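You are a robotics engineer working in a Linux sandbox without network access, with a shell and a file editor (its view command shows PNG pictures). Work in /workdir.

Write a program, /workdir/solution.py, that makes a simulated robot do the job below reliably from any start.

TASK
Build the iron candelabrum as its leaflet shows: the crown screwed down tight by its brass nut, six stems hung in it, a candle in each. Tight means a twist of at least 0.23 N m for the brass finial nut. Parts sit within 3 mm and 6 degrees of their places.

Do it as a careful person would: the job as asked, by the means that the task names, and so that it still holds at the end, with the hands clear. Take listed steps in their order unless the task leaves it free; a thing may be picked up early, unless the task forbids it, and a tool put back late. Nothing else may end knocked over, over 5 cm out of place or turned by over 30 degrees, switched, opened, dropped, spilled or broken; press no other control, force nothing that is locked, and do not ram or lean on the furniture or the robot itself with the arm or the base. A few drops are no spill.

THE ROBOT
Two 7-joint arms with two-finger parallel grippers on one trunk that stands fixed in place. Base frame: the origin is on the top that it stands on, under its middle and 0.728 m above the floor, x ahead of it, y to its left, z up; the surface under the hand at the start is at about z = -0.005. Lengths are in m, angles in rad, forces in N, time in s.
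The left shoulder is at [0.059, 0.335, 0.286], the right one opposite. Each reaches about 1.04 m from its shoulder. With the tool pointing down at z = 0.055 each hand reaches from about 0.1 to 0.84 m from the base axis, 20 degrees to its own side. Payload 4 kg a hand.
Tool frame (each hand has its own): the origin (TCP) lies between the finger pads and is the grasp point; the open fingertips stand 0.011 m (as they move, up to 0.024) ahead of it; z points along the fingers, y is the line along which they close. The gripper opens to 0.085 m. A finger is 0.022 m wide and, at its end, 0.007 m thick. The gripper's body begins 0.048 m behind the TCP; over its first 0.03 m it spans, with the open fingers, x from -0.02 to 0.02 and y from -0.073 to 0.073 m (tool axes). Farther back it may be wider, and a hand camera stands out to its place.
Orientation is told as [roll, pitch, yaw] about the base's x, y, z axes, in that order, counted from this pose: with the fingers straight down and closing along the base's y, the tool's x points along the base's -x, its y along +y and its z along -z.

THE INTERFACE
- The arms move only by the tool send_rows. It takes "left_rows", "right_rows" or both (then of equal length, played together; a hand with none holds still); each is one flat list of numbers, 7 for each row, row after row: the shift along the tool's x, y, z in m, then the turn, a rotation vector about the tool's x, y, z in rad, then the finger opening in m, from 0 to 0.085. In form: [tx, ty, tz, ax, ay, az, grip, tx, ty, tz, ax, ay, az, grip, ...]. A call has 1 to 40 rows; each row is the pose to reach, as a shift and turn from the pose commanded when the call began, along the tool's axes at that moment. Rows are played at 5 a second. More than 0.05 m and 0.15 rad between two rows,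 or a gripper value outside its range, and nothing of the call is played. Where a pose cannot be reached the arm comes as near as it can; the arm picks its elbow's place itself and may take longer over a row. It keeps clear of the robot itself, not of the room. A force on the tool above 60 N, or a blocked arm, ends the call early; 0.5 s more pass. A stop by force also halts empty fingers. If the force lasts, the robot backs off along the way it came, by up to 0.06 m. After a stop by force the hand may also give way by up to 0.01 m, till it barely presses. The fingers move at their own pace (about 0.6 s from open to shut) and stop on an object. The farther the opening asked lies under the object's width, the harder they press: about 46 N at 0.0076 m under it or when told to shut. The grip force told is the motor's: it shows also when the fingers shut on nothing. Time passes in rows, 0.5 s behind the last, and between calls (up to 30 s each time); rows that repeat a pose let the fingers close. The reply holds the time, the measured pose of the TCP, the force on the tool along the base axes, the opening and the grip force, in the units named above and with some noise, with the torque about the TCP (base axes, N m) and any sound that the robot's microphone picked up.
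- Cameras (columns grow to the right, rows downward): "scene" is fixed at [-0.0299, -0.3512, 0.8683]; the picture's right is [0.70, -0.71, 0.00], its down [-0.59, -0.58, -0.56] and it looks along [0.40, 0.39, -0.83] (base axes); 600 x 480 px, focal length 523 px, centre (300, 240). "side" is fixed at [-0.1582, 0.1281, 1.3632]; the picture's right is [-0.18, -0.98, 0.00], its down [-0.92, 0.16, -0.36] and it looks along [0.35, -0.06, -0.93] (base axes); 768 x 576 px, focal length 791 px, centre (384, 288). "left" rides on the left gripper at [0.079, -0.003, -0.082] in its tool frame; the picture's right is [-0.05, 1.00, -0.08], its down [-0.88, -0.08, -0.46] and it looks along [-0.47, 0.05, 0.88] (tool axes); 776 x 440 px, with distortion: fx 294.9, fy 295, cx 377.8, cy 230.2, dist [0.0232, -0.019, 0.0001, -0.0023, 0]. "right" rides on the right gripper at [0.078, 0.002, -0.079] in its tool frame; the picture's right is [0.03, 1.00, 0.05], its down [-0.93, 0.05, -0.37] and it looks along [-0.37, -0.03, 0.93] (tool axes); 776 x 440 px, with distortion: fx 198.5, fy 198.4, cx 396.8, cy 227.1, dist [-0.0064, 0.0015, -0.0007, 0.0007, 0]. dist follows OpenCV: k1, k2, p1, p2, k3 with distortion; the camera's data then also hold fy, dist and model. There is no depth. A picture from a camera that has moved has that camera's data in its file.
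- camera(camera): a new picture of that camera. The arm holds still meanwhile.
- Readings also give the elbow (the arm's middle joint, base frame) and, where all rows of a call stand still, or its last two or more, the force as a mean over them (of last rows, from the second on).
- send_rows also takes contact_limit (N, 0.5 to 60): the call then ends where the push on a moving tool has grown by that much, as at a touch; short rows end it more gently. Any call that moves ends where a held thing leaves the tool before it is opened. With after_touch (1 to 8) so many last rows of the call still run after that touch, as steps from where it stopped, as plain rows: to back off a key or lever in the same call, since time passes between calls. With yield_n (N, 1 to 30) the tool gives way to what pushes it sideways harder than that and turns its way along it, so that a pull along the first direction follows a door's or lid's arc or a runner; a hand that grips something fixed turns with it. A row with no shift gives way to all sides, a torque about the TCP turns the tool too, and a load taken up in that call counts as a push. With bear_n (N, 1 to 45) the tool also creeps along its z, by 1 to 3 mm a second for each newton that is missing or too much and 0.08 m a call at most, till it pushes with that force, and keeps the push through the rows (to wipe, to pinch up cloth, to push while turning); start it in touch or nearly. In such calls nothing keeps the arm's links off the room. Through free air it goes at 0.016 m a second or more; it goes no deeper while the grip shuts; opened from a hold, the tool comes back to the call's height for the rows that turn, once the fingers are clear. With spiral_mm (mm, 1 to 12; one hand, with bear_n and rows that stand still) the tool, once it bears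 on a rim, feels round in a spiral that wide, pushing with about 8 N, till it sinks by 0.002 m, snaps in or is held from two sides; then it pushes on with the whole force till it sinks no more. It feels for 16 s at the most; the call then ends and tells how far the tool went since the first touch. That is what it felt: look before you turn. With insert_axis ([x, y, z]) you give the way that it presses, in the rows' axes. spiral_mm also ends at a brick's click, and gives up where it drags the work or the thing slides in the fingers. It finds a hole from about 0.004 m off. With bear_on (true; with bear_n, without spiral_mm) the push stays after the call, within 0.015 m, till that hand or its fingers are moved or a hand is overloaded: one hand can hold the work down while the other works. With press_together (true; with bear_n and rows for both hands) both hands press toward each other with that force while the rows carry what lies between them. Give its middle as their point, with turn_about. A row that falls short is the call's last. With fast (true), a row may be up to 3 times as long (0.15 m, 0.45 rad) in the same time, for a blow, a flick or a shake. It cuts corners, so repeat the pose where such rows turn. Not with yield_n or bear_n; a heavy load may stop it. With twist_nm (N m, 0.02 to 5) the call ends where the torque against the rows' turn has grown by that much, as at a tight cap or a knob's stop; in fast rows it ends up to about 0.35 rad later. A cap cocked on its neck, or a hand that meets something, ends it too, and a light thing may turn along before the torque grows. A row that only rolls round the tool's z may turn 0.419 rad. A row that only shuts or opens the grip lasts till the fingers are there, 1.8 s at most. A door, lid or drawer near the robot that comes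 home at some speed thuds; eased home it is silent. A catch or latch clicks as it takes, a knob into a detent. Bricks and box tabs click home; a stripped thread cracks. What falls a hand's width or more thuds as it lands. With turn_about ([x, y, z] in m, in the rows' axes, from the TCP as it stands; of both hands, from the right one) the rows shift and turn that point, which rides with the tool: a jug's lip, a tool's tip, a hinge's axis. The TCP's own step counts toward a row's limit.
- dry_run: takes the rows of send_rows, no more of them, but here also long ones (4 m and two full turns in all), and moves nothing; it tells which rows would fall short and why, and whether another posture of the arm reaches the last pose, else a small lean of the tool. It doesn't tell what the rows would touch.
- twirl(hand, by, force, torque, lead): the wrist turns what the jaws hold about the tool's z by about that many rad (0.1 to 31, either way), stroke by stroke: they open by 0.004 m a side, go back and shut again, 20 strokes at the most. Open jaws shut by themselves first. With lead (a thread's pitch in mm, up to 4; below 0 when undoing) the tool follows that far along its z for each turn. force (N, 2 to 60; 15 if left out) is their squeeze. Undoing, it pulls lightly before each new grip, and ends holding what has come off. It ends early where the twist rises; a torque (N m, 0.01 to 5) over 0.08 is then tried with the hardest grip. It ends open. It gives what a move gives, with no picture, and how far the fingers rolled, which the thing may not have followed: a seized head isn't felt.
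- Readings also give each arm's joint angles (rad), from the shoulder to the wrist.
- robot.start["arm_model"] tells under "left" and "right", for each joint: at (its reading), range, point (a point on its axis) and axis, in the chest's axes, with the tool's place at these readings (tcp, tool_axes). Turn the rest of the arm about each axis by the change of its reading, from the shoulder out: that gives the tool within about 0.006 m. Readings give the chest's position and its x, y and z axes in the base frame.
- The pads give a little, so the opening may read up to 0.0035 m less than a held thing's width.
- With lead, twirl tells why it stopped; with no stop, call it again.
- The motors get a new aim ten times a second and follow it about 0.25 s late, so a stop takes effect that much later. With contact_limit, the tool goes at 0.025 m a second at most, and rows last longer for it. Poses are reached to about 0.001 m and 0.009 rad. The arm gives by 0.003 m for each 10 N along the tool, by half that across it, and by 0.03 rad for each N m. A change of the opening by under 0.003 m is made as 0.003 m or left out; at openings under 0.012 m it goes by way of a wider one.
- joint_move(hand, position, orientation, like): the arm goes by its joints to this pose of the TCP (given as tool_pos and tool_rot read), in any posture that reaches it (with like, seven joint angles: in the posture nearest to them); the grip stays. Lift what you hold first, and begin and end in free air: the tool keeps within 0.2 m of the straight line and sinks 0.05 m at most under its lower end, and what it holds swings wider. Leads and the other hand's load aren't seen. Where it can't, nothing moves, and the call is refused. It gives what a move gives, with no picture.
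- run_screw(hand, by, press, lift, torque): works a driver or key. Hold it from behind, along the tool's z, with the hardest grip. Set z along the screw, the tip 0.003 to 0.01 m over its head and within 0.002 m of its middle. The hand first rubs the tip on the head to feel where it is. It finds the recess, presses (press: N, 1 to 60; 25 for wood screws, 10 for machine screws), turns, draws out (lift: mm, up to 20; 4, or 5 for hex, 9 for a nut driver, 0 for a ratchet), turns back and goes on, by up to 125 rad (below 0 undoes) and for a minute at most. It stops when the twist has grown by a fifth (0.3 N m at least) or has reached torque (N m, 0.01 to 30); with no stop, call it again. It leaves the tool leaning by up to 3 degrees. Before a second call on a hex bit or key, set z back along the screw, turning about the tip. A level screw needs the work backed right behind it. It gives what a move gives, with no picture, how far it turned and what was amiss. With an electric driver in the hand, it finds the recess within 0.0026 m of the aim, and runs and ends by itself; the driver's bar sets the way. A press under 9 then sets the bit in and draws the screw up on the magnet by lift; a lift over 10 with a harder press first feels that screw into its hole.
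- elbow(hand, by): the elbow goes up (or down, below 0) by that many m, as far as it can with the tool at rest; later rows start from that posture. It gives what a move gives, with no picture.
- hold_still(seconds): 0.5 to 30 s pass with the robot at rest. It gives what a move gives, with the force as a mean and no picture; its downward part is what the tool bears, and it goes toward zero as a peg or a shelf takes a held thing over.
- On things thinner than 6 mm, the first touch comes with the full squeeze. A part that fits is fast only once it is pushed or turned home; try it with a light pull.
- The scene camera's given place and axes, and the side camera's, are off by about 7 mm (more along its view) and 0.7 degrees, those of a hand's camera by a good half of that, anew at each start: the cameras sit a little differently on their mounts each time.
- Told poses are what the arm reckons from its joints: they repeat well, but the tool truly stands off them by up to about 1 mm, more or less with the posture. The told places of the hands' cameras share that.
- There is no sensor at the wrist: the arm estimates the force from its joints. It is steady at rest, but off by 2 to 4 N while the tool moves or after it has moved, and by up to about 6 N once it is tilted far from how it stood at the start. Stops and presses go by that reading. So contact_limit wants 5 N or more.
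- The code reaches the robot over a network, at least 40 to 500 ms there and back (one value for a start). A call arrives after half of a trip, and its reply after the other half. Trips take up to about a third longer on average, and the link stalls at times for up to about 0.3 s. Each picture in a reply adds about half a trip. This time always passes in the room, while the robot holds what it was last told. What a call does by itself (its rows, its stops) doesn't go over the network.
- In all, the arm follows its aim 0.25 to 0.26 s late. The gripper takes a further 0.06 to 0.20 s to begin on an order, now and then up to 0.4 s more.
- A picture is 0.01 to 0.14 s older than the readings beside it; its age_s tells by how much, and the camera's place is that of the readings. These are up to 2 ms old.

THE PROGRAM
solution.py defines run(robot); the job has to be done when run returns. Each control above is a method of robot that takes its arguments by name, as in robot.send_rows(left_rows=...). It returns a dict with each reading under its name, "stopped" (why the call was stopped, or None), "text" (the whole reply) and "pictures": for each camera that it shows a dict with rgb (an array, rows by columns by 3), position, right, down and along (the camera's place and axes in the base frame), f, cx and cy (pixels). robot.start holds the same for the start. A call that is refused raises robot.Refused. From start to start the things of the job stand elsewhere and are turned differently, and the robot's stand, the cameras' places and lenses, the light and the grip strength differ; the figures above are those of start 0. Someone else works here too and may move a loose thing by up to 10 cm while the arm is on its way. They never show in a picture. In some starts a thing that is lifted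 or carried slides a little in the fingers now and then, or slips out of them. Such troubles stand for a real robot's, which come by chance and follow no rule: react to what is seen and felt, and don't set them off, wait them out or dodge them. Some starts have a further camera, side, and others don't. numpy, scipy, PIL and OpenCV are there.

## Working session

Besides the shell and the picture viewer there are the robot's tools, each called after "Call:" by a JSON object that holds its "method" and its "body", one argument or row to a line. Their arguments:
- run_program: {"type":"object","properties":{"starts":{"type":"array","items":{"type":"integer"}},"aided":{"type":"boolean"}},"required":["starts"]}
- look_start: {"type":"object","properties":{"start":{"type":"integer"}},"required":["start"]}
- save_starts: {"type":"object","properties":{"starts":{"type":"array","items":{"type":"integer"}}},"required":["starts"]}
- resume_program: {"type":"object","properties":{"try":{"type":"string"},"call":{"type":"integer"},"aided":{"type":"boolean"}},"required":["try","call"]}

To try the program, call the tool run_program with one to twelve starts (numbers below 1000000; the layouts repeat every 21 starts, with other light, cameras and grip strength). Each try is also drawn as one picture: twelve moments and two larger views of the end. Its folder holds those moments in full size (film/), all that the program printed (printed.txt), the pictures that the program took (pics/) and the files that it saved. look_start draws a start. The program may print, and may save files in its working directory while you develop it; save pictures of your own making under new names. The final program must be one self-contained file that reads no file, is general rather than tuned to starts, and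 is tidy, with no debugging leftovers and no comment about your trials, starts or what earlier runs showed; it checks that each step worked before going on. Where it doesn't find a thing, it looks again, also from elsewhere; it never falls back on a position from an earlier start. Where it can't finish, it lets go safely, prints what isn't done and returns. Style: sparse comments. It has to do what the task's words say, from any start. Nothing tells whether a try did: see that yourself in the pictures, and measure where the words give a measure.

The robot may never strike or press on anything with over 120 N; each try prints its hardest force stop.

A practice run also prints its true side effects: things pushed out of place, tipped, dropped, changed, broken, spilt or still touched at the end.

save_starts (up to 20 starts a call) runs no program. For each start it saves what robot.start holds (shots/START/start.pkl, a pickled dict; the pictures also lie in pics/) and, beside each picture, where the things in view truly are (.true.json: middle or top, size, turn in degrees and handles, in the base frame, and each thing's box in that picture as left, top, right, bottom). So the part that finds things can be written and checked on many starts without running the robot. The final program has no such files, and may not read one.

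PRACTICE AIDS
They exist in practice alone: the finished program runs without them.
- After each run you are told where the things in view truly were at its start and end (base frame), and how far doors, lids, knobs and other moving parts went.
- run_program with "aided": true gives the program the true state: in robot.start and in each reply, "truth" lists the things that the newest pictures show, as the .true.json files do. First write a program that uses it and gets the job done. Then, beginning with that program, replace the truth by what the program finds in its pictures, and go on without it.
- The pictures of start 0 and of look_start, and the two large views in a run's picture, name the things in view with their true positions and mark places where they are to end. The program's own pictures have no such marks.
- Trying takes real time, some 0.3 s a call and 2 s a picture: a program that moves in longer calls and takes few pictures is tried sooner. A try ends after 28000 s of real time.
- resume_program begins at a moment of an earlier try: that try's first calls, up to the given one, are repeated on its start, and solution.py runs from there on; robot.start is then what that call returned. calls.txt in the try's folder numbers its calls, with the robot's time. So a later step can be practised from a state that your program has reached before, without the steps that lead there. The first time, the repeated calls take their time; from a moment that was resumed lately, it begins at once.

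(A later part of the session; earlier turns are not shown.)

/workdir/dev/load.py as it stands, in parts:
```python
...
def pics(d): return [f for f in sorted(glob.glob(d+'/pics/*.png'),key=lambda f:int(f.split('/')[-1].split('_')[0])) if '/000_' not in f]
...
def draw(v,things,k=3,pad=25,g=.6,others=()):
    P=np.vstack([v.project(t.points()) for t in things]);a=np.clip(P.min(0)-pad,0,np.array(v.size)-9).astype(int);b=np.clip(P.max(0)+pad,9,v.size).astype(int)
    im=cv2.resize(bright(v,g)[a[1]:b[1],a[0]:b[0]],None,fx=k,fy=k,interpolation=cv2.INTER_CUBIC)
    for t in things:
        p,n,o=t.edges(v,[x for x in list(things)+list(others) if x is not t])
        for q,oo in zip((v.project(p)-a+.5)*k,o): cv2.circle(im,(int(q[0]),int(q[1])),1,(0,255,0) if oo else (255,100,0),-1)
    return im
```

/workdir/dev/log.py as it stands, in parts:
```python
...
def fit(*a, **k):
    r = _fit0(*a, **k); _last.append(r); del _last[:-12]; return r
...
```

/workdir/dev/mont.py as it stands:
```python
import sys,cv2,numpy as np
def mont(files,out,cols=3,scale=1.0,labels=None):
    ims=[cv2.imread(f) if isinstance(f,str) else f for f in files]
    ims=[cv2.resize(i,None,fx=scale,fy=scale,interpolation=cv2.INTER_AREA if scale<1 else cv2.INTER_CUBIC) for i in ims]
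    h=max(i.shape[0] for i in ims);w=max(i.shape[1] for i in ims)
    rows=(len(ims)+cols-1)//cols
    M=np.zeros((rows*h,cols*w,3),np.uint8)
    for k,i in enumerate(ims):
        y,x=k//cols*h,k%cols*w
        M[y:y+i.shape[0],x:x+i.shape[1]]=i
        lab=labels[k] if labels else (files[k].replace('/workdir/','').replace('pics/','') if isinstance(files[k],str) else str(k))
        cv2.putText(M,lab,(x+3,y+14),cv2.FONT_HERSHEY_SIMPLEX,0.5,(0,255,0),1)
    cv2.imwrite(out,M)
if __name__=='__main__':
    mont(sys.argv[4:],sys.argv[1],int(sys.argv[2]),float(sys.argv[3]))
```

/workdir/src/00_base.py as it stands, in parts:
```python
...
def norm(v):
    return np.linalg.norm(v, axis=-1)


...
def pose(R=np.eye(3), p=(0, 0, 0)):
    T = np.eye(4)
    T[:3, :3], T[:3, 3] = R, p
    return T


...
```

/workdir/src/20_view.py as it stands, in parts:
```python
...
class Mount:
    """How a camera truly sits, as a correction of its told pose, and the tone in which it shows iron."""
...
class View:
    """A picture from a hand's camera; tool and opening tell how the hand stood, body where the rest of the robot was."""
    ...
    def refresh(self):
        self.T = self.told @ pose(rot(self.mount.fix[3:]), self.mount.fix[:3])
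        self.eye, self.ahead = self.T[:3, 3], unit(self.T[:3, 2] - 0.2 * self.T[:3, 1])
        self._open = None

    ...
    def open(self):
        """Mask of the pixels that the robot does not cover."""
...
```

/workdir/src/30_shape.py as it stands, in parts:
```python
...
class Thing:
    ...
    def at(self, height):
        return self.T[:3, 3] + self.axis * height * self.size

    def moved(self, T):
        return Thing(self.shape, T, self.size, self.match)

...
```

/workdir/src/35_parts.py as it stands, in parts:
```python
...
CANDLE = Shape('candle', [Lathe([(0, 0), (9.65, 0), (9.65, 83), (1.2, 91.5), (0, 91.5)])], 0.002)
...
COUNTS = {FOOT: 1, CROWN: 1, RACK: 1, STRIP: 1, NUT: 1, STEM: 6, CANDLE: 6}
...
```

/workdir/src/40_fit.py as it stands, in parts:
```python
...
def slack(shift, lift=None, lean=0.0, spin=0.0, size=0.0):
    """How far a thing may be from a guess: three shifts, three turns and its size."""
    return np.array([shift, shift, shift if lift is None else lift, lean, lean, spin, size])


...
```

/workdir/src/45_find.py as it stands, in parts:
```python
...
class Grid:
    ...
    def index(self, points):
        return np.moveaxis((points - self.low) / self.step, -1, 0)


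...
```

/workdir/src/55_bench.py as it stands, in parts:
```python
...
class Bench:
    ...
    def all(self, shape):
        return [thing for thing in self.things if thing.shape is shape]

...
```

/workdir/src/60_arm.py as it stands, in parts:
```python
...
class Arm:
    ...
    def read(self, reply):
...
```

```bash
cd /workdir && sed -n '/STEP at call 66/,/STEP at call 92/p;/STEP at call 247/,/#288/p;/STEP at call 326/,/#340/p' runs/015_start2/printed.txt | cut -c1-210 | grep -v '^ *$' | grep -v ' n[2-9] ' | head -100
```

```text
STEP at call 66 t157 cpu28 [1, 0, 0, 0]
 GRASP nut [212.0 -45.7 8.8] t91.0 left cost 3.0 lean 31 w29/41 way [0.0 0.0 110.0]
    #67 send_ l t163 [14.2 595.7 455.5] F [ 2. -1. -2.] w40.9
    #68 joint r t167 [316.9 -523.7 332.6] F [ 2.  2. -3.] w20.1
    #69 joint r t170 [13.3 -596.0 456.1] F [ 3. -1. -2.] w20.1
    #70 joint l t175 [412.5 442.5 357.4] F [-2.  1. -1.] w40.9
    #71 joint l t179 [274.0 -54.5 227.1] F [ 0. -1. -1.] w40.9
    #72 joint l t181 [274.1 -54.4 86.6] F [ 0. -0.  0.] w40.9
   see nut [212.3 -45.6 8.7] t91.0 moved [0.3 0.1 -0.2] m0.64 n1   TRUE [-0.3 -0.4 0.7] t90
    #74 send_ l t184 [253.1 -51.1 51.9] F [ 2. -1. -1.] w40.9 contact_limit=8
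    #76 send_ l t187 [236.9 -49.1 23.3] F [-0. -2. -1.] w40.9 contact_limit=8
    #77 send_ l t189 [237.0 -49.0 23.4] F [-0. -1. -1.] w29.1
    #78 send_ l t192 [236.7 -48.9 133.4] F [-0. -1. -4.] w29.1
   held nut [212.0 -45.3 118.5] t91.1 slid [0.0 0.0 0.0] m 0.00 0.00 0.00  TRUE [0.1 0.3 -0.1] t90
    #80 joint l t197 [336.8 -135.9 231.8] F [ 0. -0. -0.] w29.1
the left arm did not get there: it found no way there; nothing moved
    #82 send_ r t200 [13.8 -596.2 455.8] F [ 3. -1. -1.] w85.3
    #83 joint l t204 [341.3 -60.2 263.6] F [ 1. -2. -2.] w29.1
    #85 joint l t216 [280.9 -42.5 249.8] F [ 1. -3. -0.] w29.1
    #87 joint l t222 [247.6 -162.0 256.5] F [ 2.  0. -3.] w29.1
    #89 joint l t226 [326.2 -167.2 272.7] F [-0.  0. -2.] w29.1
    #91 joint l t229 [418.3 -92.0 256.1] F [-0. -2. -3.] w29.1
 FOUND missing [] hints []
STEP at call 92 t229 cpu35 [1, 0, 0, 0]
STEP at call 247 t746 cpu52 [1, 1, 6, 0]
 GRASP candle [263.1 -374.4 -0.1] t0.2 right cost 2.7 lean 15 w18/31 way [0.0 -0.1 24.1]
    #248 send_ r t748 [283.5 -291.9 227.4] F [ 1. -0. -2.] w31.6
    #249 joint r t751 [281.4 -339.0 244.0] F [ 2.  2. -2.] w31.6
    #250 joint r t753 [277.2 -395.6 152.1] F [ 2.  2. -0.] w31.6
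   see candle [262.1 -373.6 0.2] t0.1 moved [-1.0 0.8 0.3] m0.44 n1   TRUE [0.9 -0.5 -0.3] t0
    #252 send_ r t756 [269.1 -384.3 113.5] F [ 3.  1. -0.] w31.6 contact_limit=8
    #254 send_ r t759 [265.3 -377.9 80.0] F [2. 1. 0.] w31.6 contact_limit=8
    #255 send_ r t761 [265.5 -378.0 80.2] F [2. 1. 1.] w18.0
    #256 send_ r t763 [265.3 -378.2 104.1] F [ 2.  1. -4.] w18.0
    #257 send_ r t766 [265.6 -377.9 179.6] F [ 2.  1. -4.] w18.0
   held candle [261.9 -374.0 100.2] t0.7 slid [-0.9 0.6 -0.2] m 0.42 0.44 0.46  TRUE [0.8 -0.4 -1.3] t0
    #259 joint r t768 [313.0 -352.7 278.7] F [ 2. -1. -3.] w18.0
    #260 joint r t770 [351.0 -315.9 262.6] F [ 0. -0. -2.] w18.0
 INSERT candle [348.8 -311.9 133.8] t0.5 right cost 0.4 lean 13 w18/36 way [0.0 0.2 24.1]
   held candle [348.6 -310.5 182.3] t0.4 slid [-0.6 0.5 1.0] m 0.54 0.54 0.55  TRUE [1.2 -1.3 -0.4] t0
   see stem [348.8 -311.3 48.9] t0.4 moved [0.1 1.4 -0.4] m0.48 n1   TRUE [0.8 -0.5 -0.1] t0
    #262 send_ r t772 [350.7 -316.7 244.2] F [ 2.  0. -0.] w18.0
   held candle [349.4 -311.2 164.4] t0.5 slid [-0.4 -0.8 -0.4] m 0.54 0.55 0.61  TRUE [0.9 -0.6 -0.4] t1
   see stem [348.5 -310.1 48.7] t0.7 moved [-0.4 1.2 -0.1] m0.50 n1   TRUE [1.0 -1.5 -0.0] t0
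    #264 send_ r t774 [351.4 -316.1 236.8] F [0. 1. 1.] w18.0
    #265 send_ r t778 [351.3 -316.5 214.0] F [ 2.  1. -1.] w18.0 contact_limit=6 !stopped in row 15 (right hand): TOUCH
    #266 send_ r t780 [351.5 -316.7 213.9] F [1. 2. 5.] w18.0 bear_n=6
   inserted, off [0.4 -0.7 0.8]
    #267 send_ r t783 [351.4 -316.6 214.0] F [ 2.  2. -1.] w36.0
    #268 send_ r t785 [356.8 -333.8 284.5] F [ 2.  0. -3.] w36.0
   see candle [350.7 -314.8 133.3] t0.9 moved [1.4 -4.1 0.1] m0.50 n1   TRUE [-0.3 2.3 -0.4] t1
STEP at call 269 t785 cpu53 [1, 1, 6, 1]
 GRASP candle [265.4 -420.3 -0.2] t0.3 right cost 1.9 lean 30 w18/32 way [-0.0 0.1 24.1]
    #270 send_ r t788 [356.8 -333.6 284.3] F [ 2. -0. -3.] w32.9
    #271 joint r t791 [339.1 -375.9 350.1] F [ 2.  1. -3.] w32.9
    #272 joint r t794 [313.0 -416.7 144.7] F [ 2.  0. -2.] w32.9
   see candle [263.4 -420.2 -0.2] t0.3 moved [-2.0 0.1 -0.1] m0.44 n1   TRUE [2.7 -0.0 0.2] t0
    #274 send_ r t797 [289.0 -417.2 110.1] F [ 3.  2. -1.] w32.9 contact_limit=8
    #276 send_ r t800 [268.5 -420.0 79.9] F [ 2.  0. -2.] w32.9 contact_limit=8
    #277 send_ r t802 [268.5 -419.7 80.0] F [ 3.  1. -2.] w18.3
    #278 send_ r t804 [268.1 -419.5 104.2] F [ 2.  0. -5.] w18.0
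    #279 send_ r t807 [268.6 -419.2 179.0] F [ 2. -1. -4.] w18.0
   held candle [258.6 -419.7 98.6] t0.2 slid [-0.1 -0.6 0.5] m 0.53 0.53 0.54  TRUE [7.3 -0.2 0.3] t0
    #281 joint r t810 [257.8 -373.5 279.7] F [ 2. -0. -4.] w18.0
    #282 joint r t811 [252.7 -323.8 264.1] F [ 2. -0. -3.] w18.0
 INSERT candle [244.4 -317.9 133.4] t0.7 right cost 0.6 lean 30 w18/36 way [0.3 0.1 24.1]
   held candle [245.3 -317.3 183.4] t0.1 slid [0.5 -1.0 0.1] m 0.38 0.39 0.39  TRUE [4.6 -4.6 0.5] t1
   see stem [243.4 -316.5 48.7] t0.7 moved [-0.0 1.7 -0.2] m0.61 n1   TRUE [1.1 -0.0 -0.0] t0
    #284 send_ r t814 [251.9 -324.1 243.2] F [2. 2. 0.] w18.0
   held candle [244.9 -318.2 159.4] t0.4 slid [2.2 -0.1 2.4] m 0.38 0.45 0.48  TRUE [4.2 -4.1 3.5] t1
   see stem [243.1 -315.7 48.8] t1.2 moved [-0.3 0.9 0.1] m0.59 n1   TRUE [1.2 -0.6 -0.1] t0
    #286 send_ r t815 [251.9 -323.4 240.6] F [ 2.  1. -2.] w18.0
    #287 send_ r t817 [251.9 -323.3 233.6] F [3. 1. 1.] w18.0 contact_limit=6 !stopped in row 6 (right hand): TOUCH
    #288 send_ r t821 [252.5 -323.3 233.8] F [2. 2. 7.] w18.0 bear_n=6
STEP at call 326 t924 cpu62 [1, 1, 6, 1]
    #327 joint r t928 [396.4 -221.2 270.4] F [-1. -1. -3.] w18.0
 INSERT candle [396.8 -219.2 133.8] t0.2 right cost 0.5 lean 21 w18/36 way [0.0 -0.1 24.1]
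   held candle [400.4 -206.6 199.4] t12.1 slid [7.1 1.0 -19.5] m 0.43 0.44 0.61  TRUE [-0.2 -2.7 -7.5] t10
   see stem [396.9 -219.9 49.3] t0.6 moved [0.3 -1.0 -0.0] m0.57 n1   TRUE [-0.1 0.5 -0.6] t0
    #329 send_ r t931 [397.1 -218.6 236.9] F [ 0. -1.  0.] w18.0
   held candle [397.0 -218.8 164.3] t0.3 slid [-0.0 -0.2 0.0] m 0.53 0.52 0.50  TRUE [-1.3 -4.2 -7.4] t2
   see stem [396.7 -219.8 49.6] t0.7 moved [-0.2 0.1 0.2] m0.57 n1   TRUE [0.1 0.2 -0.8] t0
    #331 send_ r t933 [397.3 -218.5 233.0] F [ 0. -2.  9.] w18.0
    #332 send_ r t934 [396.9 -217.9 232.9] F [ 0. -1. 15.] w18.0
    #333 send_ r t935 [398.0 -217.3 232.3] F [-0. -1. 22.] w18.0
    #334 send_ r t937 [397.8 -215.4 229.0] F [ 1. -0.  1.] w18.0 contact_limit=6 !stopped in row 5 (right hand): TOUCH
    #335 send_ r t957 [390.4 -269.7 168.0] F [ 1. -0.  0.] w18.0 bear_n=6 spiral_mm=4 !the right tool went since the first touch: [-0.0075, -0.0537, -0.0612]
    #336 send_ r t958 [390.2 -269.6 165.7] F [ 1. -1.  0.] w18.0 bear_n=6
   inserted, off [-3.1 -52.8 -40.9]
    #337 send_ r t960 [390.2 -269.6 165.8] F [ 1. -1.  1.] w35.7 !heard: thud
    #338 send_ r t963 [395.4 -243.4 236.7] F [-0. -1. -2.] w35.7
   see candle [397.0 -218.9 134.1] t0.0 moved [0.8 2.8 -0.3] m0.24 n1 NOT SEEN  TRUE [-47.0 -93.1 -1.2] t1
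the candle did not stay where it was put
    #340 send_ r t965 [395.5 -243.5 236.6] F [ 0. -1. -2.] w84.9
```

```bash
cd /workdir && sed -n '78,84p' runs/015_start2/calls.txt | cut -c1-400; sed -n '121,125p' runs/015_start14/calls.txt | cut -c1-400; ls runs/015_start2/pics | head -5; ls runs/015_start2/pics | wc -l; cat dev/load.py; grep -n 'heard\|leant\|!stopped' runs/015_start2/printed.txt | grep -v TOUCH | cut -c1-220
```

```text
78 192.5 s send_rows
79 192.8 s camera
80 197.2 s joint_move
81 199.8 s send_rows
82 204.3 s joint_move
83 204.7 s camera
84 216.3 s joint_move
121 295.7 s send_rows
122 295.8 s camera
123 298.3 s joint_move
124 298.3 s camera
125 302.4 s joint_move
000_left.json
000_left.png
000_right.json
000_right.png
000_scene.json
398
import sys,json,glob,os,pickle,time
import numpy as np,cv2
np.set_printoptions(precision=4,suppress=True,linewidth=200)
sys.path.insert(0,'/workdir/dev')
from mont import mont
for _f in sorted(glob.glob('/workdir/src/*.py')): exec(compile(open(_f).read(),_f,'exec'))
def pics(d): return [f for f in sorted(glob.glob(d+'/pics/*.png'),key=lambda f:int(f.split('/')[-1].split('_')[0])) if '/000_' not in f]
def bright(v,g=.7): return (255*(v.rgb[:,:,::-1]/255.)**g).astype(np.uint8).copy()
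def survey(s,cal=True):
    d=[x for x in sorted(glob.glob(f'/workdir/runs/*_start{s}')) if os.path.exists(x+'/raw.pkl')][-1]
    raw=pickle.load(open(d+'/raw.pkl','rb'));M={'left':Mount(),'right':Mount()};V=[];T=[]
    for f,(h,p,args,tr) in zip(pics(d),raw):
        V.append(View(dict(p,rgb=cv2.imread(f)[:,:,::-1]),M[h],*args));V[-1].name=h
        for t in tr or []:
            if not any(t['name']==o['name'] and norm(np.subtract(t['centre'],o['centre']))<.005 for o in T): T.append(t)
    if not cal: return V,T
    if not os.path.exists(d+'/cal.pkl'):
        calibrate(V);pickle.dump(({h:m.fix for h,m in M.items()},0,0),open(d+'/cal.pkl','wb'))
    fx,S,P=pickle.load(open(d+'/cal.pkl','rb'))
    for h in M: M[h].fix=fx[h]
    for v in V: v.refresh()
    if not os.path.exists(d+'/pts.pkl'): pickle.dump(surfaces([Depth(a,b) for a,b in stereo_pairs(V)]),open(d+'/pts.pkl','wb'))
    C=pickle.load(open(d+'/pts.pkl','rb'))
    return V,T,table_height(C),C
ALL=[10,4,7,17,12,22,15,6,19,14]
def scene(s):
    V,T,tz,C=survey(s);d=[x for x in sorted(glob.glob(f'/workdir/runs/*_start{s}')) if os.path.exists(x+'/raw.pkl')][-1]
    if not os.path.exists(d+'/big.pkl'):
        F=find_big(FOOT,V,*AREA,tz,np.arange(.88,1.13,.03));B=[F]+[find_big(k,V,*AREA,tz,[F.size]) for k in(CROWN,RACK,STRIP)]
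        pickle.dump([(b.T,b.size,b.match) for b in B],open(d+'/big.pkl','wb'))
    return V,T,tz,C,[Thing(k,*x) for k,x in zip((FOOT,CROWN,RACK,STRIP),pickle.load(open(d+'/big.pkl','rb')))]
def draw(v,things,k=3,pad=25,g=.6,others=()):
    P=np.vstack([v.project(t.points()) for t in things]);a=np.clip(P.min(0)-pad,0,np.array(v.size)-9).astype(int);b=np.clip(P.max(0)+pad,9,v.size).astype(int)
    im=cv2.resize(bright(v,g)[a[1]:b[1],a[0]:b[0]],None,fx=k,fy=k,interpolation=cv2.INTER_CUBIC)
    for t in things:
        p,n,o=t.edges(v,[x for x in list(things)+list(others) if x is not t])
        for q,oo in zip((v.project(p)-a+.5)*k,o): cv2.circle(im,(int(q[0]),int(q[1])),1,(0,255,0) if oo else (255,100,0),-1)
    return im
108:    #99 twirl l t282 [314.6 -199.3 160.1] F [-1.  0.  0.] w0.0 !fingers rolled: 0.0 !strokes: 0 !stopped: the grip shut on nothing
136:    #121 twirl l t504 [292.5 -223.8 146.6] F [ 2. -2.  1.] w42.5 !fingers rolled: 8.029 !strokes: 5 !stopped: the twist at the wrist rose to the torque asked for
433:    #337 send_ r t960 [390.2 -269.6 165.8] F [ 1. -1.  1.] w35.7 !heard: thud
```

```bash
cd /workdir && sed -n '30,200p' src/45_find.py; cat src/47_small.py
```

```text
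    normals = np.exp(2j * np.pi * np.arange(120) / 120)
    return radius * normals, normals


def rectangle(bar):
    x, y = bar.high[:2]
    sides = [(a * n + 1j * n * t, n) for a, b, n in ((x, y, 1), (y, x, 1j), (x, y, -1), (y, x, -1j)) for t in np.arange(-b, b, 0.004)]
    return np.array(sides).T


# The outline by which each is found, its height, and the turns to try.
OUTLINES = {FOOT: (circle(0.0722), 0.008, [0]), CROWN: (circle(RING_RADIUS), 0.022, [0]),
            RACK: (rectangle(RACK.solids[0]), RACK_TOP, np.radians(np.arange(0, 180, 3))),
            STRIP: (rectangle(STRIP.solids[0]), STRIP_TOP, np.radians(np.arange(0, 180, 3)))}


def in_sight(thing, view, others=()):
    """The share of a thing that a view can show."""
    points = thing.points()[::len(thing.shape.points) // 40]
    seen = view.sees(view.project(points))
    for other in neighbours(thing, others) if seen.any() else ():
        seen &= ~other.hides(points, view.eye)
    return seen.mean()


def best_views(thing, views, others=(), count=5):
    worth = [in_sight(thing, view, others) * view.f[0] ** 0.5 / norm(thing.at(0) - view.eye) for view in views]
    return [views[k] for k in np.argsort(worth)[-count:]]


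def find_big(shape, views, low, high, table, sizes):
    (outline, normals), height, yaws = OUTLINES[shape]
    level = table + height * np.mean(sizes)
    grid = Grid((*low[:2], level), (*high[:2], level), 0.003)
    spectrum = fft.fft2(ndimage.gaussian_filter(level_edges(views, grid), 0.8).astype(np.complex64))
    best, choice = np.zeros(spectrum.shape), np.zeros(spectrum.shape + (2,))
    for size, yaw in itertools.product(sizes, yaws):
        spots, template = outline * size * np.exp(1j * yaw) / grid.step, np.zeros_like(spectrum)
        np.add.at(template, (spots.real.round().astype(int), spots.imag.round().astype(int)), (normals * np.exp(1j * yaw)) ** 2)
        score = fft.ifft2(spectrum * fft.fft2(template).conj()).real
        choice[score > best], best = (size, yaw), np.maximum(score, best)
    found = []
    for at in peaks(best, 9, 6):
        size, yaw = choice[at]
        for spin in np.radians([0, 20, 40] if shape is CROWN else [0]):
            guess = Thing(shape, pose(rot(EZ * (yaw + spin)), (*grid.points[at][0, :2], table)), size)
            free = slack(0.003, 0.0007, 0, 0.1 if shape is CROWN else 0.02, 0.015 * (len(sizes) > 1))
            found.append(fit(guess, best_views(guess, views), free, thin=2))
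        if max(thing.match for thing in found) > SURE:
            break
    return max(found, key=lambda thing: thing.match, default=None)


# ---------------------------------------------------------------- finding the small things

def tones(colours):
    """Brightness, redness and yellowness on a log scale."""
    return np.log(colours + 6) @ np.array([[1 / 3, 1, 0], [1 / 3, -1, 1], [1 / 3, 0, -1]], np.float32)


def tone_of(things, views):
    colours = []
    for thing, view in itertools.product(things, views):
        pixels = view.project(thing.points()[thing.shape.points[:, 2] > thing.shape.showing][::7])
        colours.append(sample(view.rgb, pixels[view.sees(pixels)]))
    return np.median(tones(np.vstack(colours).astype(np.float32)), axis=0)


# Each material's tone beside that of iron, how its hue goes with its brightness, and its spread.
MATERIALS = {STEM: ((-0.2, 0.04, 0.11), (0, -0.08, -0.11), (0.45, 0.06, 0.15)),
             NUT: ((0.35, 0.22, 1.0), (0, -0.19, -0.66), (0.45, 0.055, 0.24)),
             CANDLE: ((1.1, 0.06, 0.17), (0, -0.14, -0.21), (0.42, 0.04, 0.08))}


def likeness(shape, view):
    """How likely each pixel shows this shape's material rather than anything else in the view."""
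    offset, slope, spread = np.array(MATERIALS[shape], np.float32)
    tone = tones(view.smooth()) - view.mount.iron - offset
    cells = np.clip((tone - tone[..., :1] * slope) / spread * 3 + 15.5, 0, 30).astype(np.int32) @ (31 ** 2, 31, 1)
    common = ndimage.gaussian_filter(np.bincount(cells[view.open > 0], minlength=31 ** 3).reshape(31, 31, 31) / cells.size, 1)
    wanted = np.exp(-0.5 * np.sum(((np.indices(common.shape) - 15) / 3) ** 2, axis=0))
    like = (wanted / (wanted + wanted.sum() * common * (0.05 if shape is CANDLE else 1) + 0.01)).ravel()[cells]
    if shape is CANDLE:
        # Wax may have the colour of the table, but shows as a bright ridge.
        width = 2 * int(0.012 * view.f[0] / view.eye[2]) + 3
        ridge = cv2.morphologyEx(cv2.blur(tone[..., 0], (3, 3)), cv2.MORPH_TOPHAT, cv2.getStructuringElement(cv2.MORPH_ELLIPSE, (width, width)))
        like *= np.clip(ridge / 0.15 - 0.3, 0, 1)
    return (255 * like).astype(np.uint8)


class Sight:
    """Where one view shows the material of a shape, apart from the things that are known."""

    def __init__(self, shape, view, things):
        self.view, self.like = view, likeness(shape, view)
        alike = (FOOT, CROWN, STEM) if shape is STEM else (shape,)
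        ranges = np.full((view.size[1] // 3 + 1, view.size[0] // 3 + 1), 9, np.float32)
        for thing in things:
            points = thing.points()
            cells = (view.project(points) / 3 + 0.5).astype(int)
            inside = ((cells >= 0) & (cells < ranges.shape[::-1])).all(axis=1)
            np.minimum.at(ranges, tuple(cells[inside, ::-1].T), norm(points[inside] - view.eye) * (thing.shape not in alike))
        self.ranges = (cv2.morphologyEx(ranges, cv2.MORPH_OPEN, np.ones((3, 3)))
                       * cv2.resize(view.open, ranges.shape[::-1], interpolation=cv2.INTER_NEAREST))

    def read(self, points):
        """The likeness at each point, and how well the view sees it."""
        pixels, distance = self.view.project(points), norm(points - self.view.eye)
        seen = sample(self.ranges, pixels / 3, cv2.INTER_NEAREST) > distance - 0.004
        return sample(self.like, pixels) / 255, seen * np.minimum(0.45 / distance, 1) ** 3


def lumps(sights, grid, count):
    """The places at which the views agree on a small lump of their material."""
    volume = np.zeros(grid.points.shape[:3], np.float32)
    for level in range(volume.shape[2]):
        points = grid.points[:, :, level].reshape(-1, 3)
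        alive, yes, weights = np.arange(len(points)), np.zeros(len(points)), np.ones(len(points))
        for sight in sights[::-1]:
            like, weight = sight.read(points[alive])
            yes[alive] += weight * like
            weights[alive] += weight
            alive = alive[weights[alive] < 3.5 + 7 * yes[alive]]
        volume[:, :, level] = (yes / weights).reshape(volume.shape[:2])
    score = ndimage.gaussian_filter(volume, 0.8) ** 2 - ndimage.uniform_filter(volume, (17, 17, 3))
    return [grid.points[at] for at in peaks(score, 7, count)]


def flanks(*spots):
    return [((0.3 * r, h), (r + 4, h)) for r, h in spots]


# Pairs of spots just inside and just outside each shape's outline, as (radius, height) in mm, and the height of its bulk.
PROBES = {STEM: (flanks(*[(5, h) for h in range(5, 66, 12)], (26, 88), (26, 89), (13, 107)) + [((0, 5), (0, -8)), ((4, 104), (4, 122))], 0.094),
          NUT: (flanks((15, 6), (15, 15), (9, 30)) + [((4, 6), (4, -10)), ((0, 36), (0, 50))], 0.015),
          CANDLE: (flanks(*[(8, h) for h in range(8, 80, 17)]) + 2 * [((2, 10), (2, -8)), ((2, 80), (2, 97))], 0.043)}


def is_possible(thing, things, table):
    """Whether the thing rests on something and is not one of the known things."""
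    points = thing.points()
    middle, lowest = points.mean(axis=0), points[:, 2].min() - table
    if lowest < -0.005 or any(other.shape is thing.shape and norm(other.points().mean(axis=0) - middle) < 0.014 for other in things):
        return False
    return lowest < 0.005 or any(spatial.cKDTree(other.points()).query(points, distance_upper_bound=0.006)[0].min() < 1
                                 for other in neighbours(thing, things))


def best_fit(guesses, views, free, things, worth=lambda thing: thing.match):
    views = best_views(guesses[0], views, things)
    best = max((fit(guess, views, free, things, guess.T[:3, :3], thin=2) for guess in guesses), key=worth)
    return fit(best, views, free / 3, things, best.T[:3, :3])


class Search:
    """Looks for things of one shape, in any pose, beside those that the bench knows."""

    def __init__(self, shape, views, bench, rng):
        self.shape, self.views, self.bench, self.rng = shape, views, bench, rng
        self.sights = [Sight(shape, view, bench.things) for view in views]
        pairs, self.bulk = PROBES[shape]
        self.pairs, self.profile = ((spots - (0, self.bulk)) * bench.size for spots in (np.array(pairs) / 1000, shape.solids[0].profile))

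    def scores(self, sights, centres, axes):
        """How well the outline at each pose parts the material from the rest."""
        radii, heights = self.pairs.T[..., None]
        total, weights = 0, 0.5 * len(self.pairs)
        for sight in sights:
            aside = unit(np.cross(axes, centres - sight.view.eye))[:, None, None] * radii
            like, weight = sight.read(centres[:, None, None] + axes[:, None, None] * heights + np.stack([aside, -aside]))
            like, weight = np.where(weight > 0, like, 0.5).mean(axis=0), weight[:, :, 0].min(axis=0)
            total, weights = total + np.sum(weight * (1.5 * like[:, 0] - 0.5 - like[:, 1]), 1), weights + weight.sum(axis=1)
        return total / weights

    def guesses(self, sights, seed):
        """Poses for a thing at a seed. The search starts mostly from those whose lower end rests on the table."""
        rng, table, bulk = self.rng, self.bench.table, self.bulk * self.bench.size
        rise = np.clip((seed[2] - table - 0.008 + rng.normal(0, 0.006, (1000, 1))) / bulk, -0.998, 0.998)
        axes = np.vstack([rise * EZ + np.sqrt(1 - rise ** 2) * heading(rng.uniform(0, 2 * np.pi, 1000)), unit(rng.normal(size=(500, 3)))])
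        centres = seed
        for shift, lean in ((0.006, 0.02), (0.006, 0.1), (0.004, 0.08), (0.002, 0.04)):
            noise = rng.normal(size=(3, *axes.shape))
            centres, axes = centres + shift * (noise[0] + 2 * axes * noise[1, :, :1] * (self.shape is CANDLE)), unit(axes + lean * noise[2])
            hover = centres[:, 2] - table + (axes[:, 2:] * self.profile[:, 1] - norm(axes[:, None, :2]) * self.profile[:, 0]).min(axis=1)
            centres[:, 2] -= hover * (hover < 0.004)
            scores = self.scores(sights, centres, axes) - 0.08 * (hover >= 0.004)
            best = []
            while len(best) < 6 and scores.max() > -1:
                best.append(scores.argmax())
                scores[axes @ axes[best[-1]] > 0.9] = -1
            centres, axes = np.repeat(centres[best], 60, axis=0), np.repeat(axes[best], 60, axis=0)
        poses = list(zip(centres[::60], axes[::60]))
        if self.shape is CANDLE:
            poses = [(centre, way * axis) for centre, axis in poses[:3] for way in (1, -1)]
        guesses = [Thing(self.shape, along_axis(axis, centre - axis * bulk), self.bench.size) for centre, axis in poses]
        if self.shape is STEM and seed[2] > table + 0.07:
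            hanging = guesses[0].moved(pose(p=seed - EZ * bulk))
            guesses.append(fit(hanging, [sight.view for sight in sights], slack(0.008, 0.006), self.bench.things, searches=3, thin=2))
        return guesses

    def finds(self, low, high, count=10):
        """The best fit at each place that shows the material, likeliest place first."""
        bench = self.bench
        for seed in lumps(self.sights, Grid((*low[:2], bench.table + 0.006), (*high[:2], bench.table + 0.19), 0.006), count):
            sights = sorted(self.sights, key=lambda sight: -sight.read(seed + 0.02 * BALL_SKIN)[1].mean() / norm(seed - sight.view.eye))[:7]

            def worth(thing):
                colour = self.scores(sights, thing.at(self.bulk)[None], thing.axis[None])[0]
                return (thing.match + COLOUR_SAYS[self.shape] * (colour - 0.55)) * is_possible(thing, bench.things, bench.table)

            thing = best_fit(self.guesses(sights, seed), self.views, slack(0.003, 0.004, 0.09), bench.things, worth)
            thing.match = worth(thing)
            yield thing


# How much the colour counts beside the edges.
COLOUR_SAYS = {STEM: 0, NUT: 0.6, CANDLE: 0.6}


def in_places(places, views, things):
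    """The best fit at each of these holes or seats."""
    for place in places:
        others = things + [other for other in places if other is not place]
        if place.shape is CROWN:
            guesses = [place.moved(place.T @ pose(rot(EZ * yaw))) for yaw in np.arange(6) * np.pi / 18]
            yield best_fit(guesses, views, slack(0.0012, 0.001, 0, 0.06), others)
        elif place.shape is NUT:
            yield best_fit([place.moved(shifted(place.T, EZ * up)) for up in (0, 0.005, 0.01)], views, slack(0.0012, 0.002), others)
        else:
            yield fit(place, best_views(place, views, others), slack(0.0012, 0.0008, 0.02), others)


def leaning(holes, views, things):
    axes = unit([EZ + slope * heading(2 * np.pi * k / n) for slope, n in ((0.17, 6), (0.36, 12)) for k in range(n)])
    for hole in holes:
        yield best_fit([hole.moved(along_axis(axis, hole.at(0.0155) - 0.012 * axis)) for axis in axes], views, slack(0.0025, 0.002, 0.06), things)
```

```bash
cd /workdir && ls runs/015_start2/pics | sed -n '7,14p' && cat >> dev/load.py <<'E'
SH={k.name:k for k in COUNTS}
class Run:
    def __init__(s,name):
        s.d='/workdir/runs/'+name; s.states,s.raw=pickle.load(open(s.d+'/states.pkl','rb'))[:2]; s.files=pics(s.d)
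        s.M={h:Mount() for h in('left','right')}
        if s.states:
            for h,a in zip(s.M,s.states[min(s.states)]['arms']): s.M[h].__dict__.update(a[0])
        s.files=s.files[len(s.files)-len(s.raw):]; s.calls=[r[0] for r in s.raw]
    def view(s,call):
        k=s.calls.index(call); v=View.__new__(View); v.__dict__.update(s.raw[k][1]); v.name=v.mount; v.mount=s.M[v.mount]
        v.rgb=np.ascontiguousarray(cv2.imread(s.files[k])[:,:,::-1]); v.refresh(); v.truth=s.raw[k][2] if len(s.raw[k])>2 else None; v.call=call; return v
    def views(s,a,b): return [s.view(c) for c in s.calls if a<=c<=b]
    def bench(s,call):
        d=s.states[max(c for c in s.states if c<=call)]; b=Bench(); b.__dict__.update(pickle.load(open(s.d+'/map.pkl','rb')),**d['bench'])
        b.things=[Thing(SH[n],T,z) for n,T,z in d['things']]; return b
E
cat > /tmp/a.py <<'E'
exec(open('/workdir/dev/load.py').read())
r=Run('015_start2'); b=r.bench(269); c=min(b.all(CANDLE),key=lambda t:norm(t.at(0)-(.265,-.42,0)))
ims=[]
for call in (273,275): 
    v=r.view(call); ims.append(draw(v,[c],4,40,others=b.things))
    for fr in (slack(.003,.0007,.02,.07),): f=fit(c,[v],fr,b.things); print(call,f.at(0),f.at(.06),f.match); ims.append(draw(v,[f],4,40,others=[t for t in b.things if t is not c]))
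v=r.view(280); ims.append(draw(v,[c.moved(pose(p=(.2586,-.4197,.0986)))],4,40)); ims.append(draw(v,[c.moved(pose(p=(.2659,-.4199,.0989)))],4,40))
import inspect; print(inspect.getsource(mont))
mont(ims,'/tmp/a.png',3)
E
python /tmp/a.py
```

```text
000_side.json
000_side.png
005_left.json
005_left.png
008_right.json
008_right.png
010_left.json
010_left.png
273 [ 0.2634 -0.4202 -0.0002] [ 0.2633 -0.4199  0.0563] 0.44195369988258687
275 [ 0.2602 -0.4204  0.0003] [ 0.2595 -0.4199  0.0568] 0.46978783885839326
def mont(files,out,cols=3,scale=1.0,labels=None):
    ims=[cv2.imread(f) if isinstance(f,str) else f for f in files]
    ims=[cv2.resize(i,None,fx=scale,fy=scale,interpolation=cv2.INTER_AREA if scale<1 else cv2.INTER_CUBIC) for i in ims]
    h=max(i.shape[0] for i in ims);w=max(i.shape[1] for i in ims)
    rows=(len(ims)+cols-1)//cols
    M=np.zeros((rows*h,cols*w,3),np.uint8)
    for k,i in enumerate(ims):
        y,x=k//cols*h,k%cols*w
        M[y:y+i.shape[0],x:x+i.shape[1]]=i
        lab=labels[k] if labels else (files[k].replace('/workdir/','').replace('pics/','') if isinstance(files[k],str) else str(k))
        cv2.putText(M,lab,(x+3,y+14),cv2.FONT_HERSHEY_SIMPLEX,0.5,(0,255,0),1)
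    cv2.imwrite(out,M)
```

View /tmp/a.png

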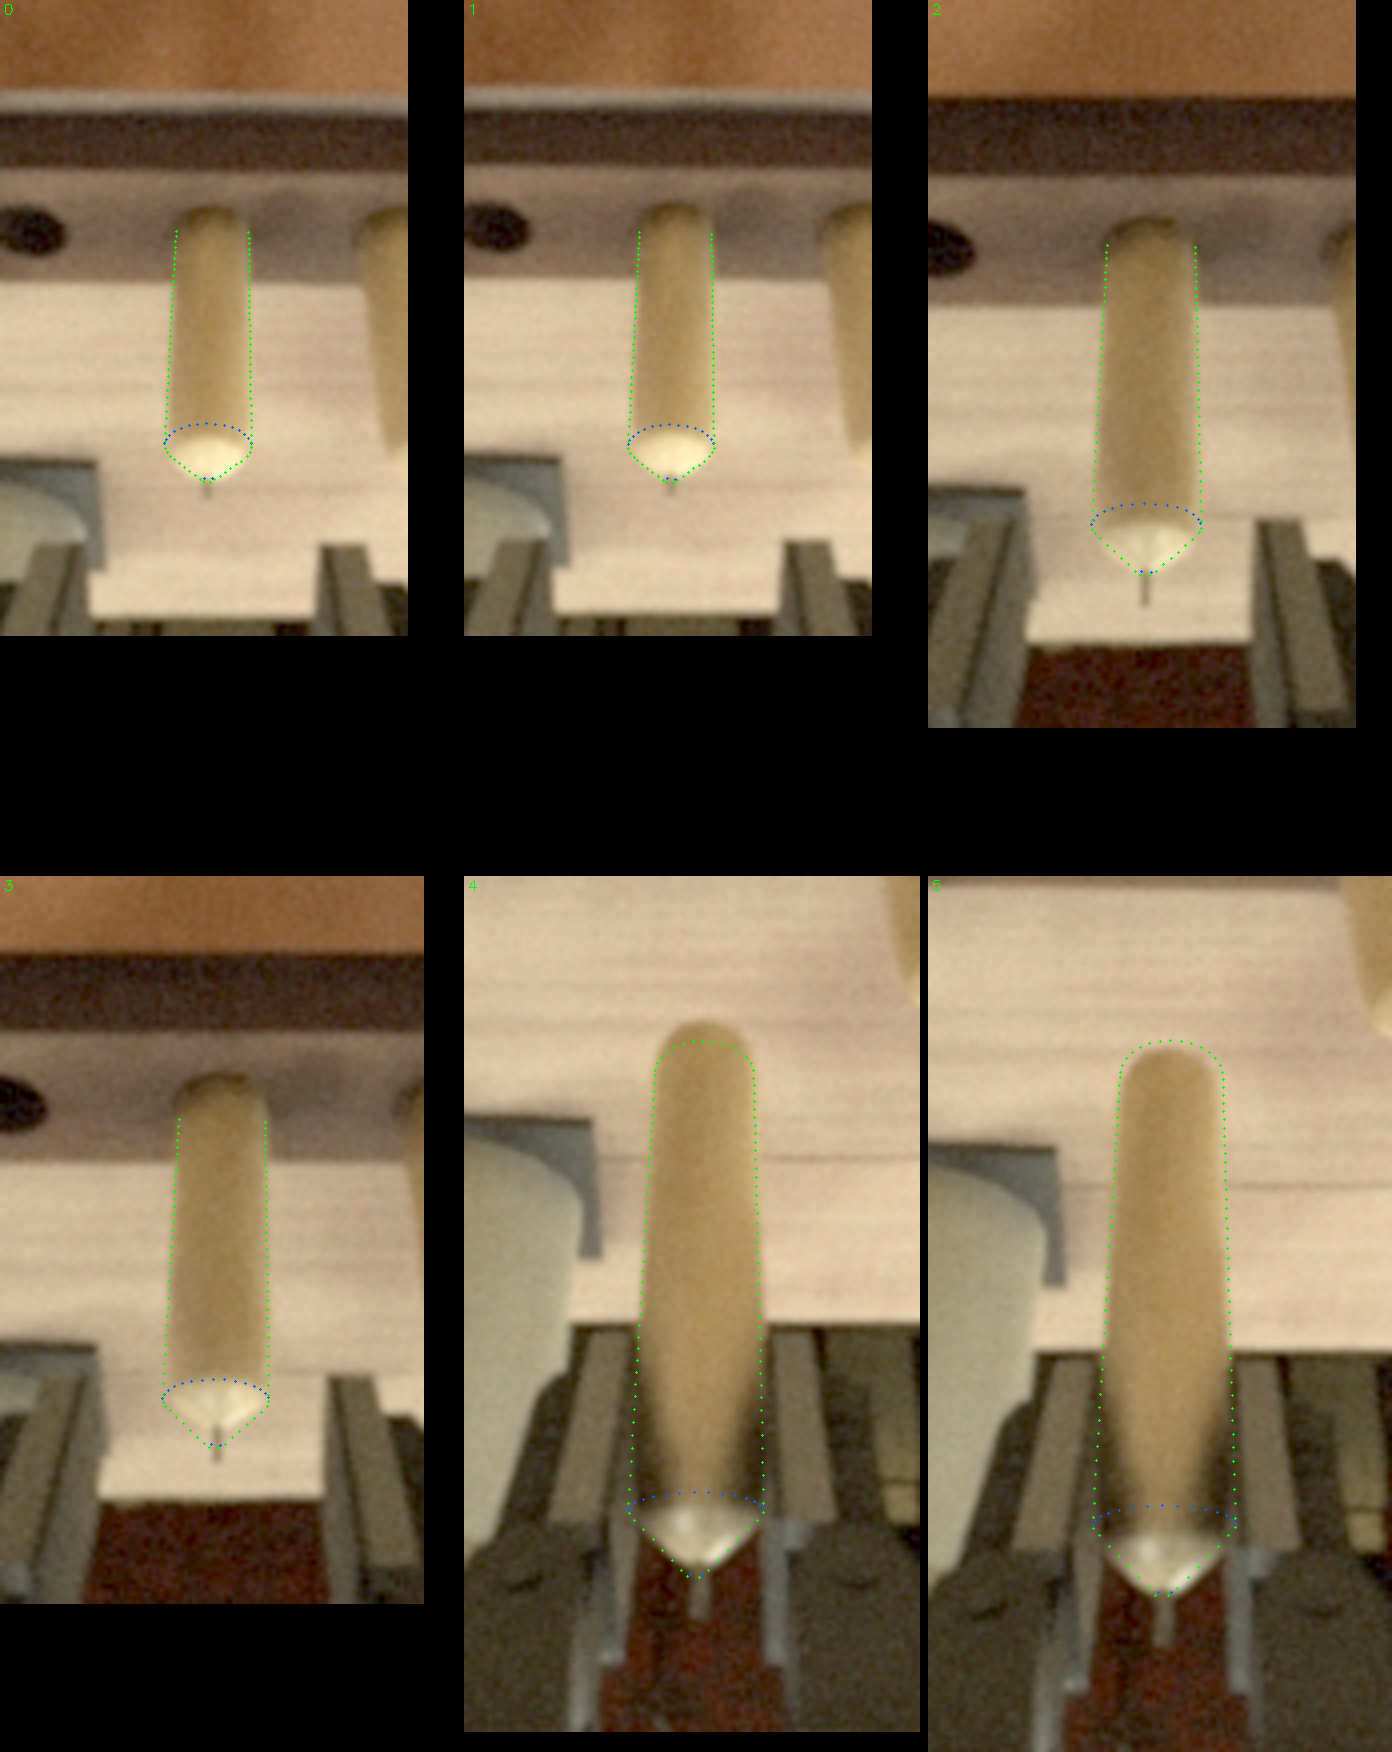

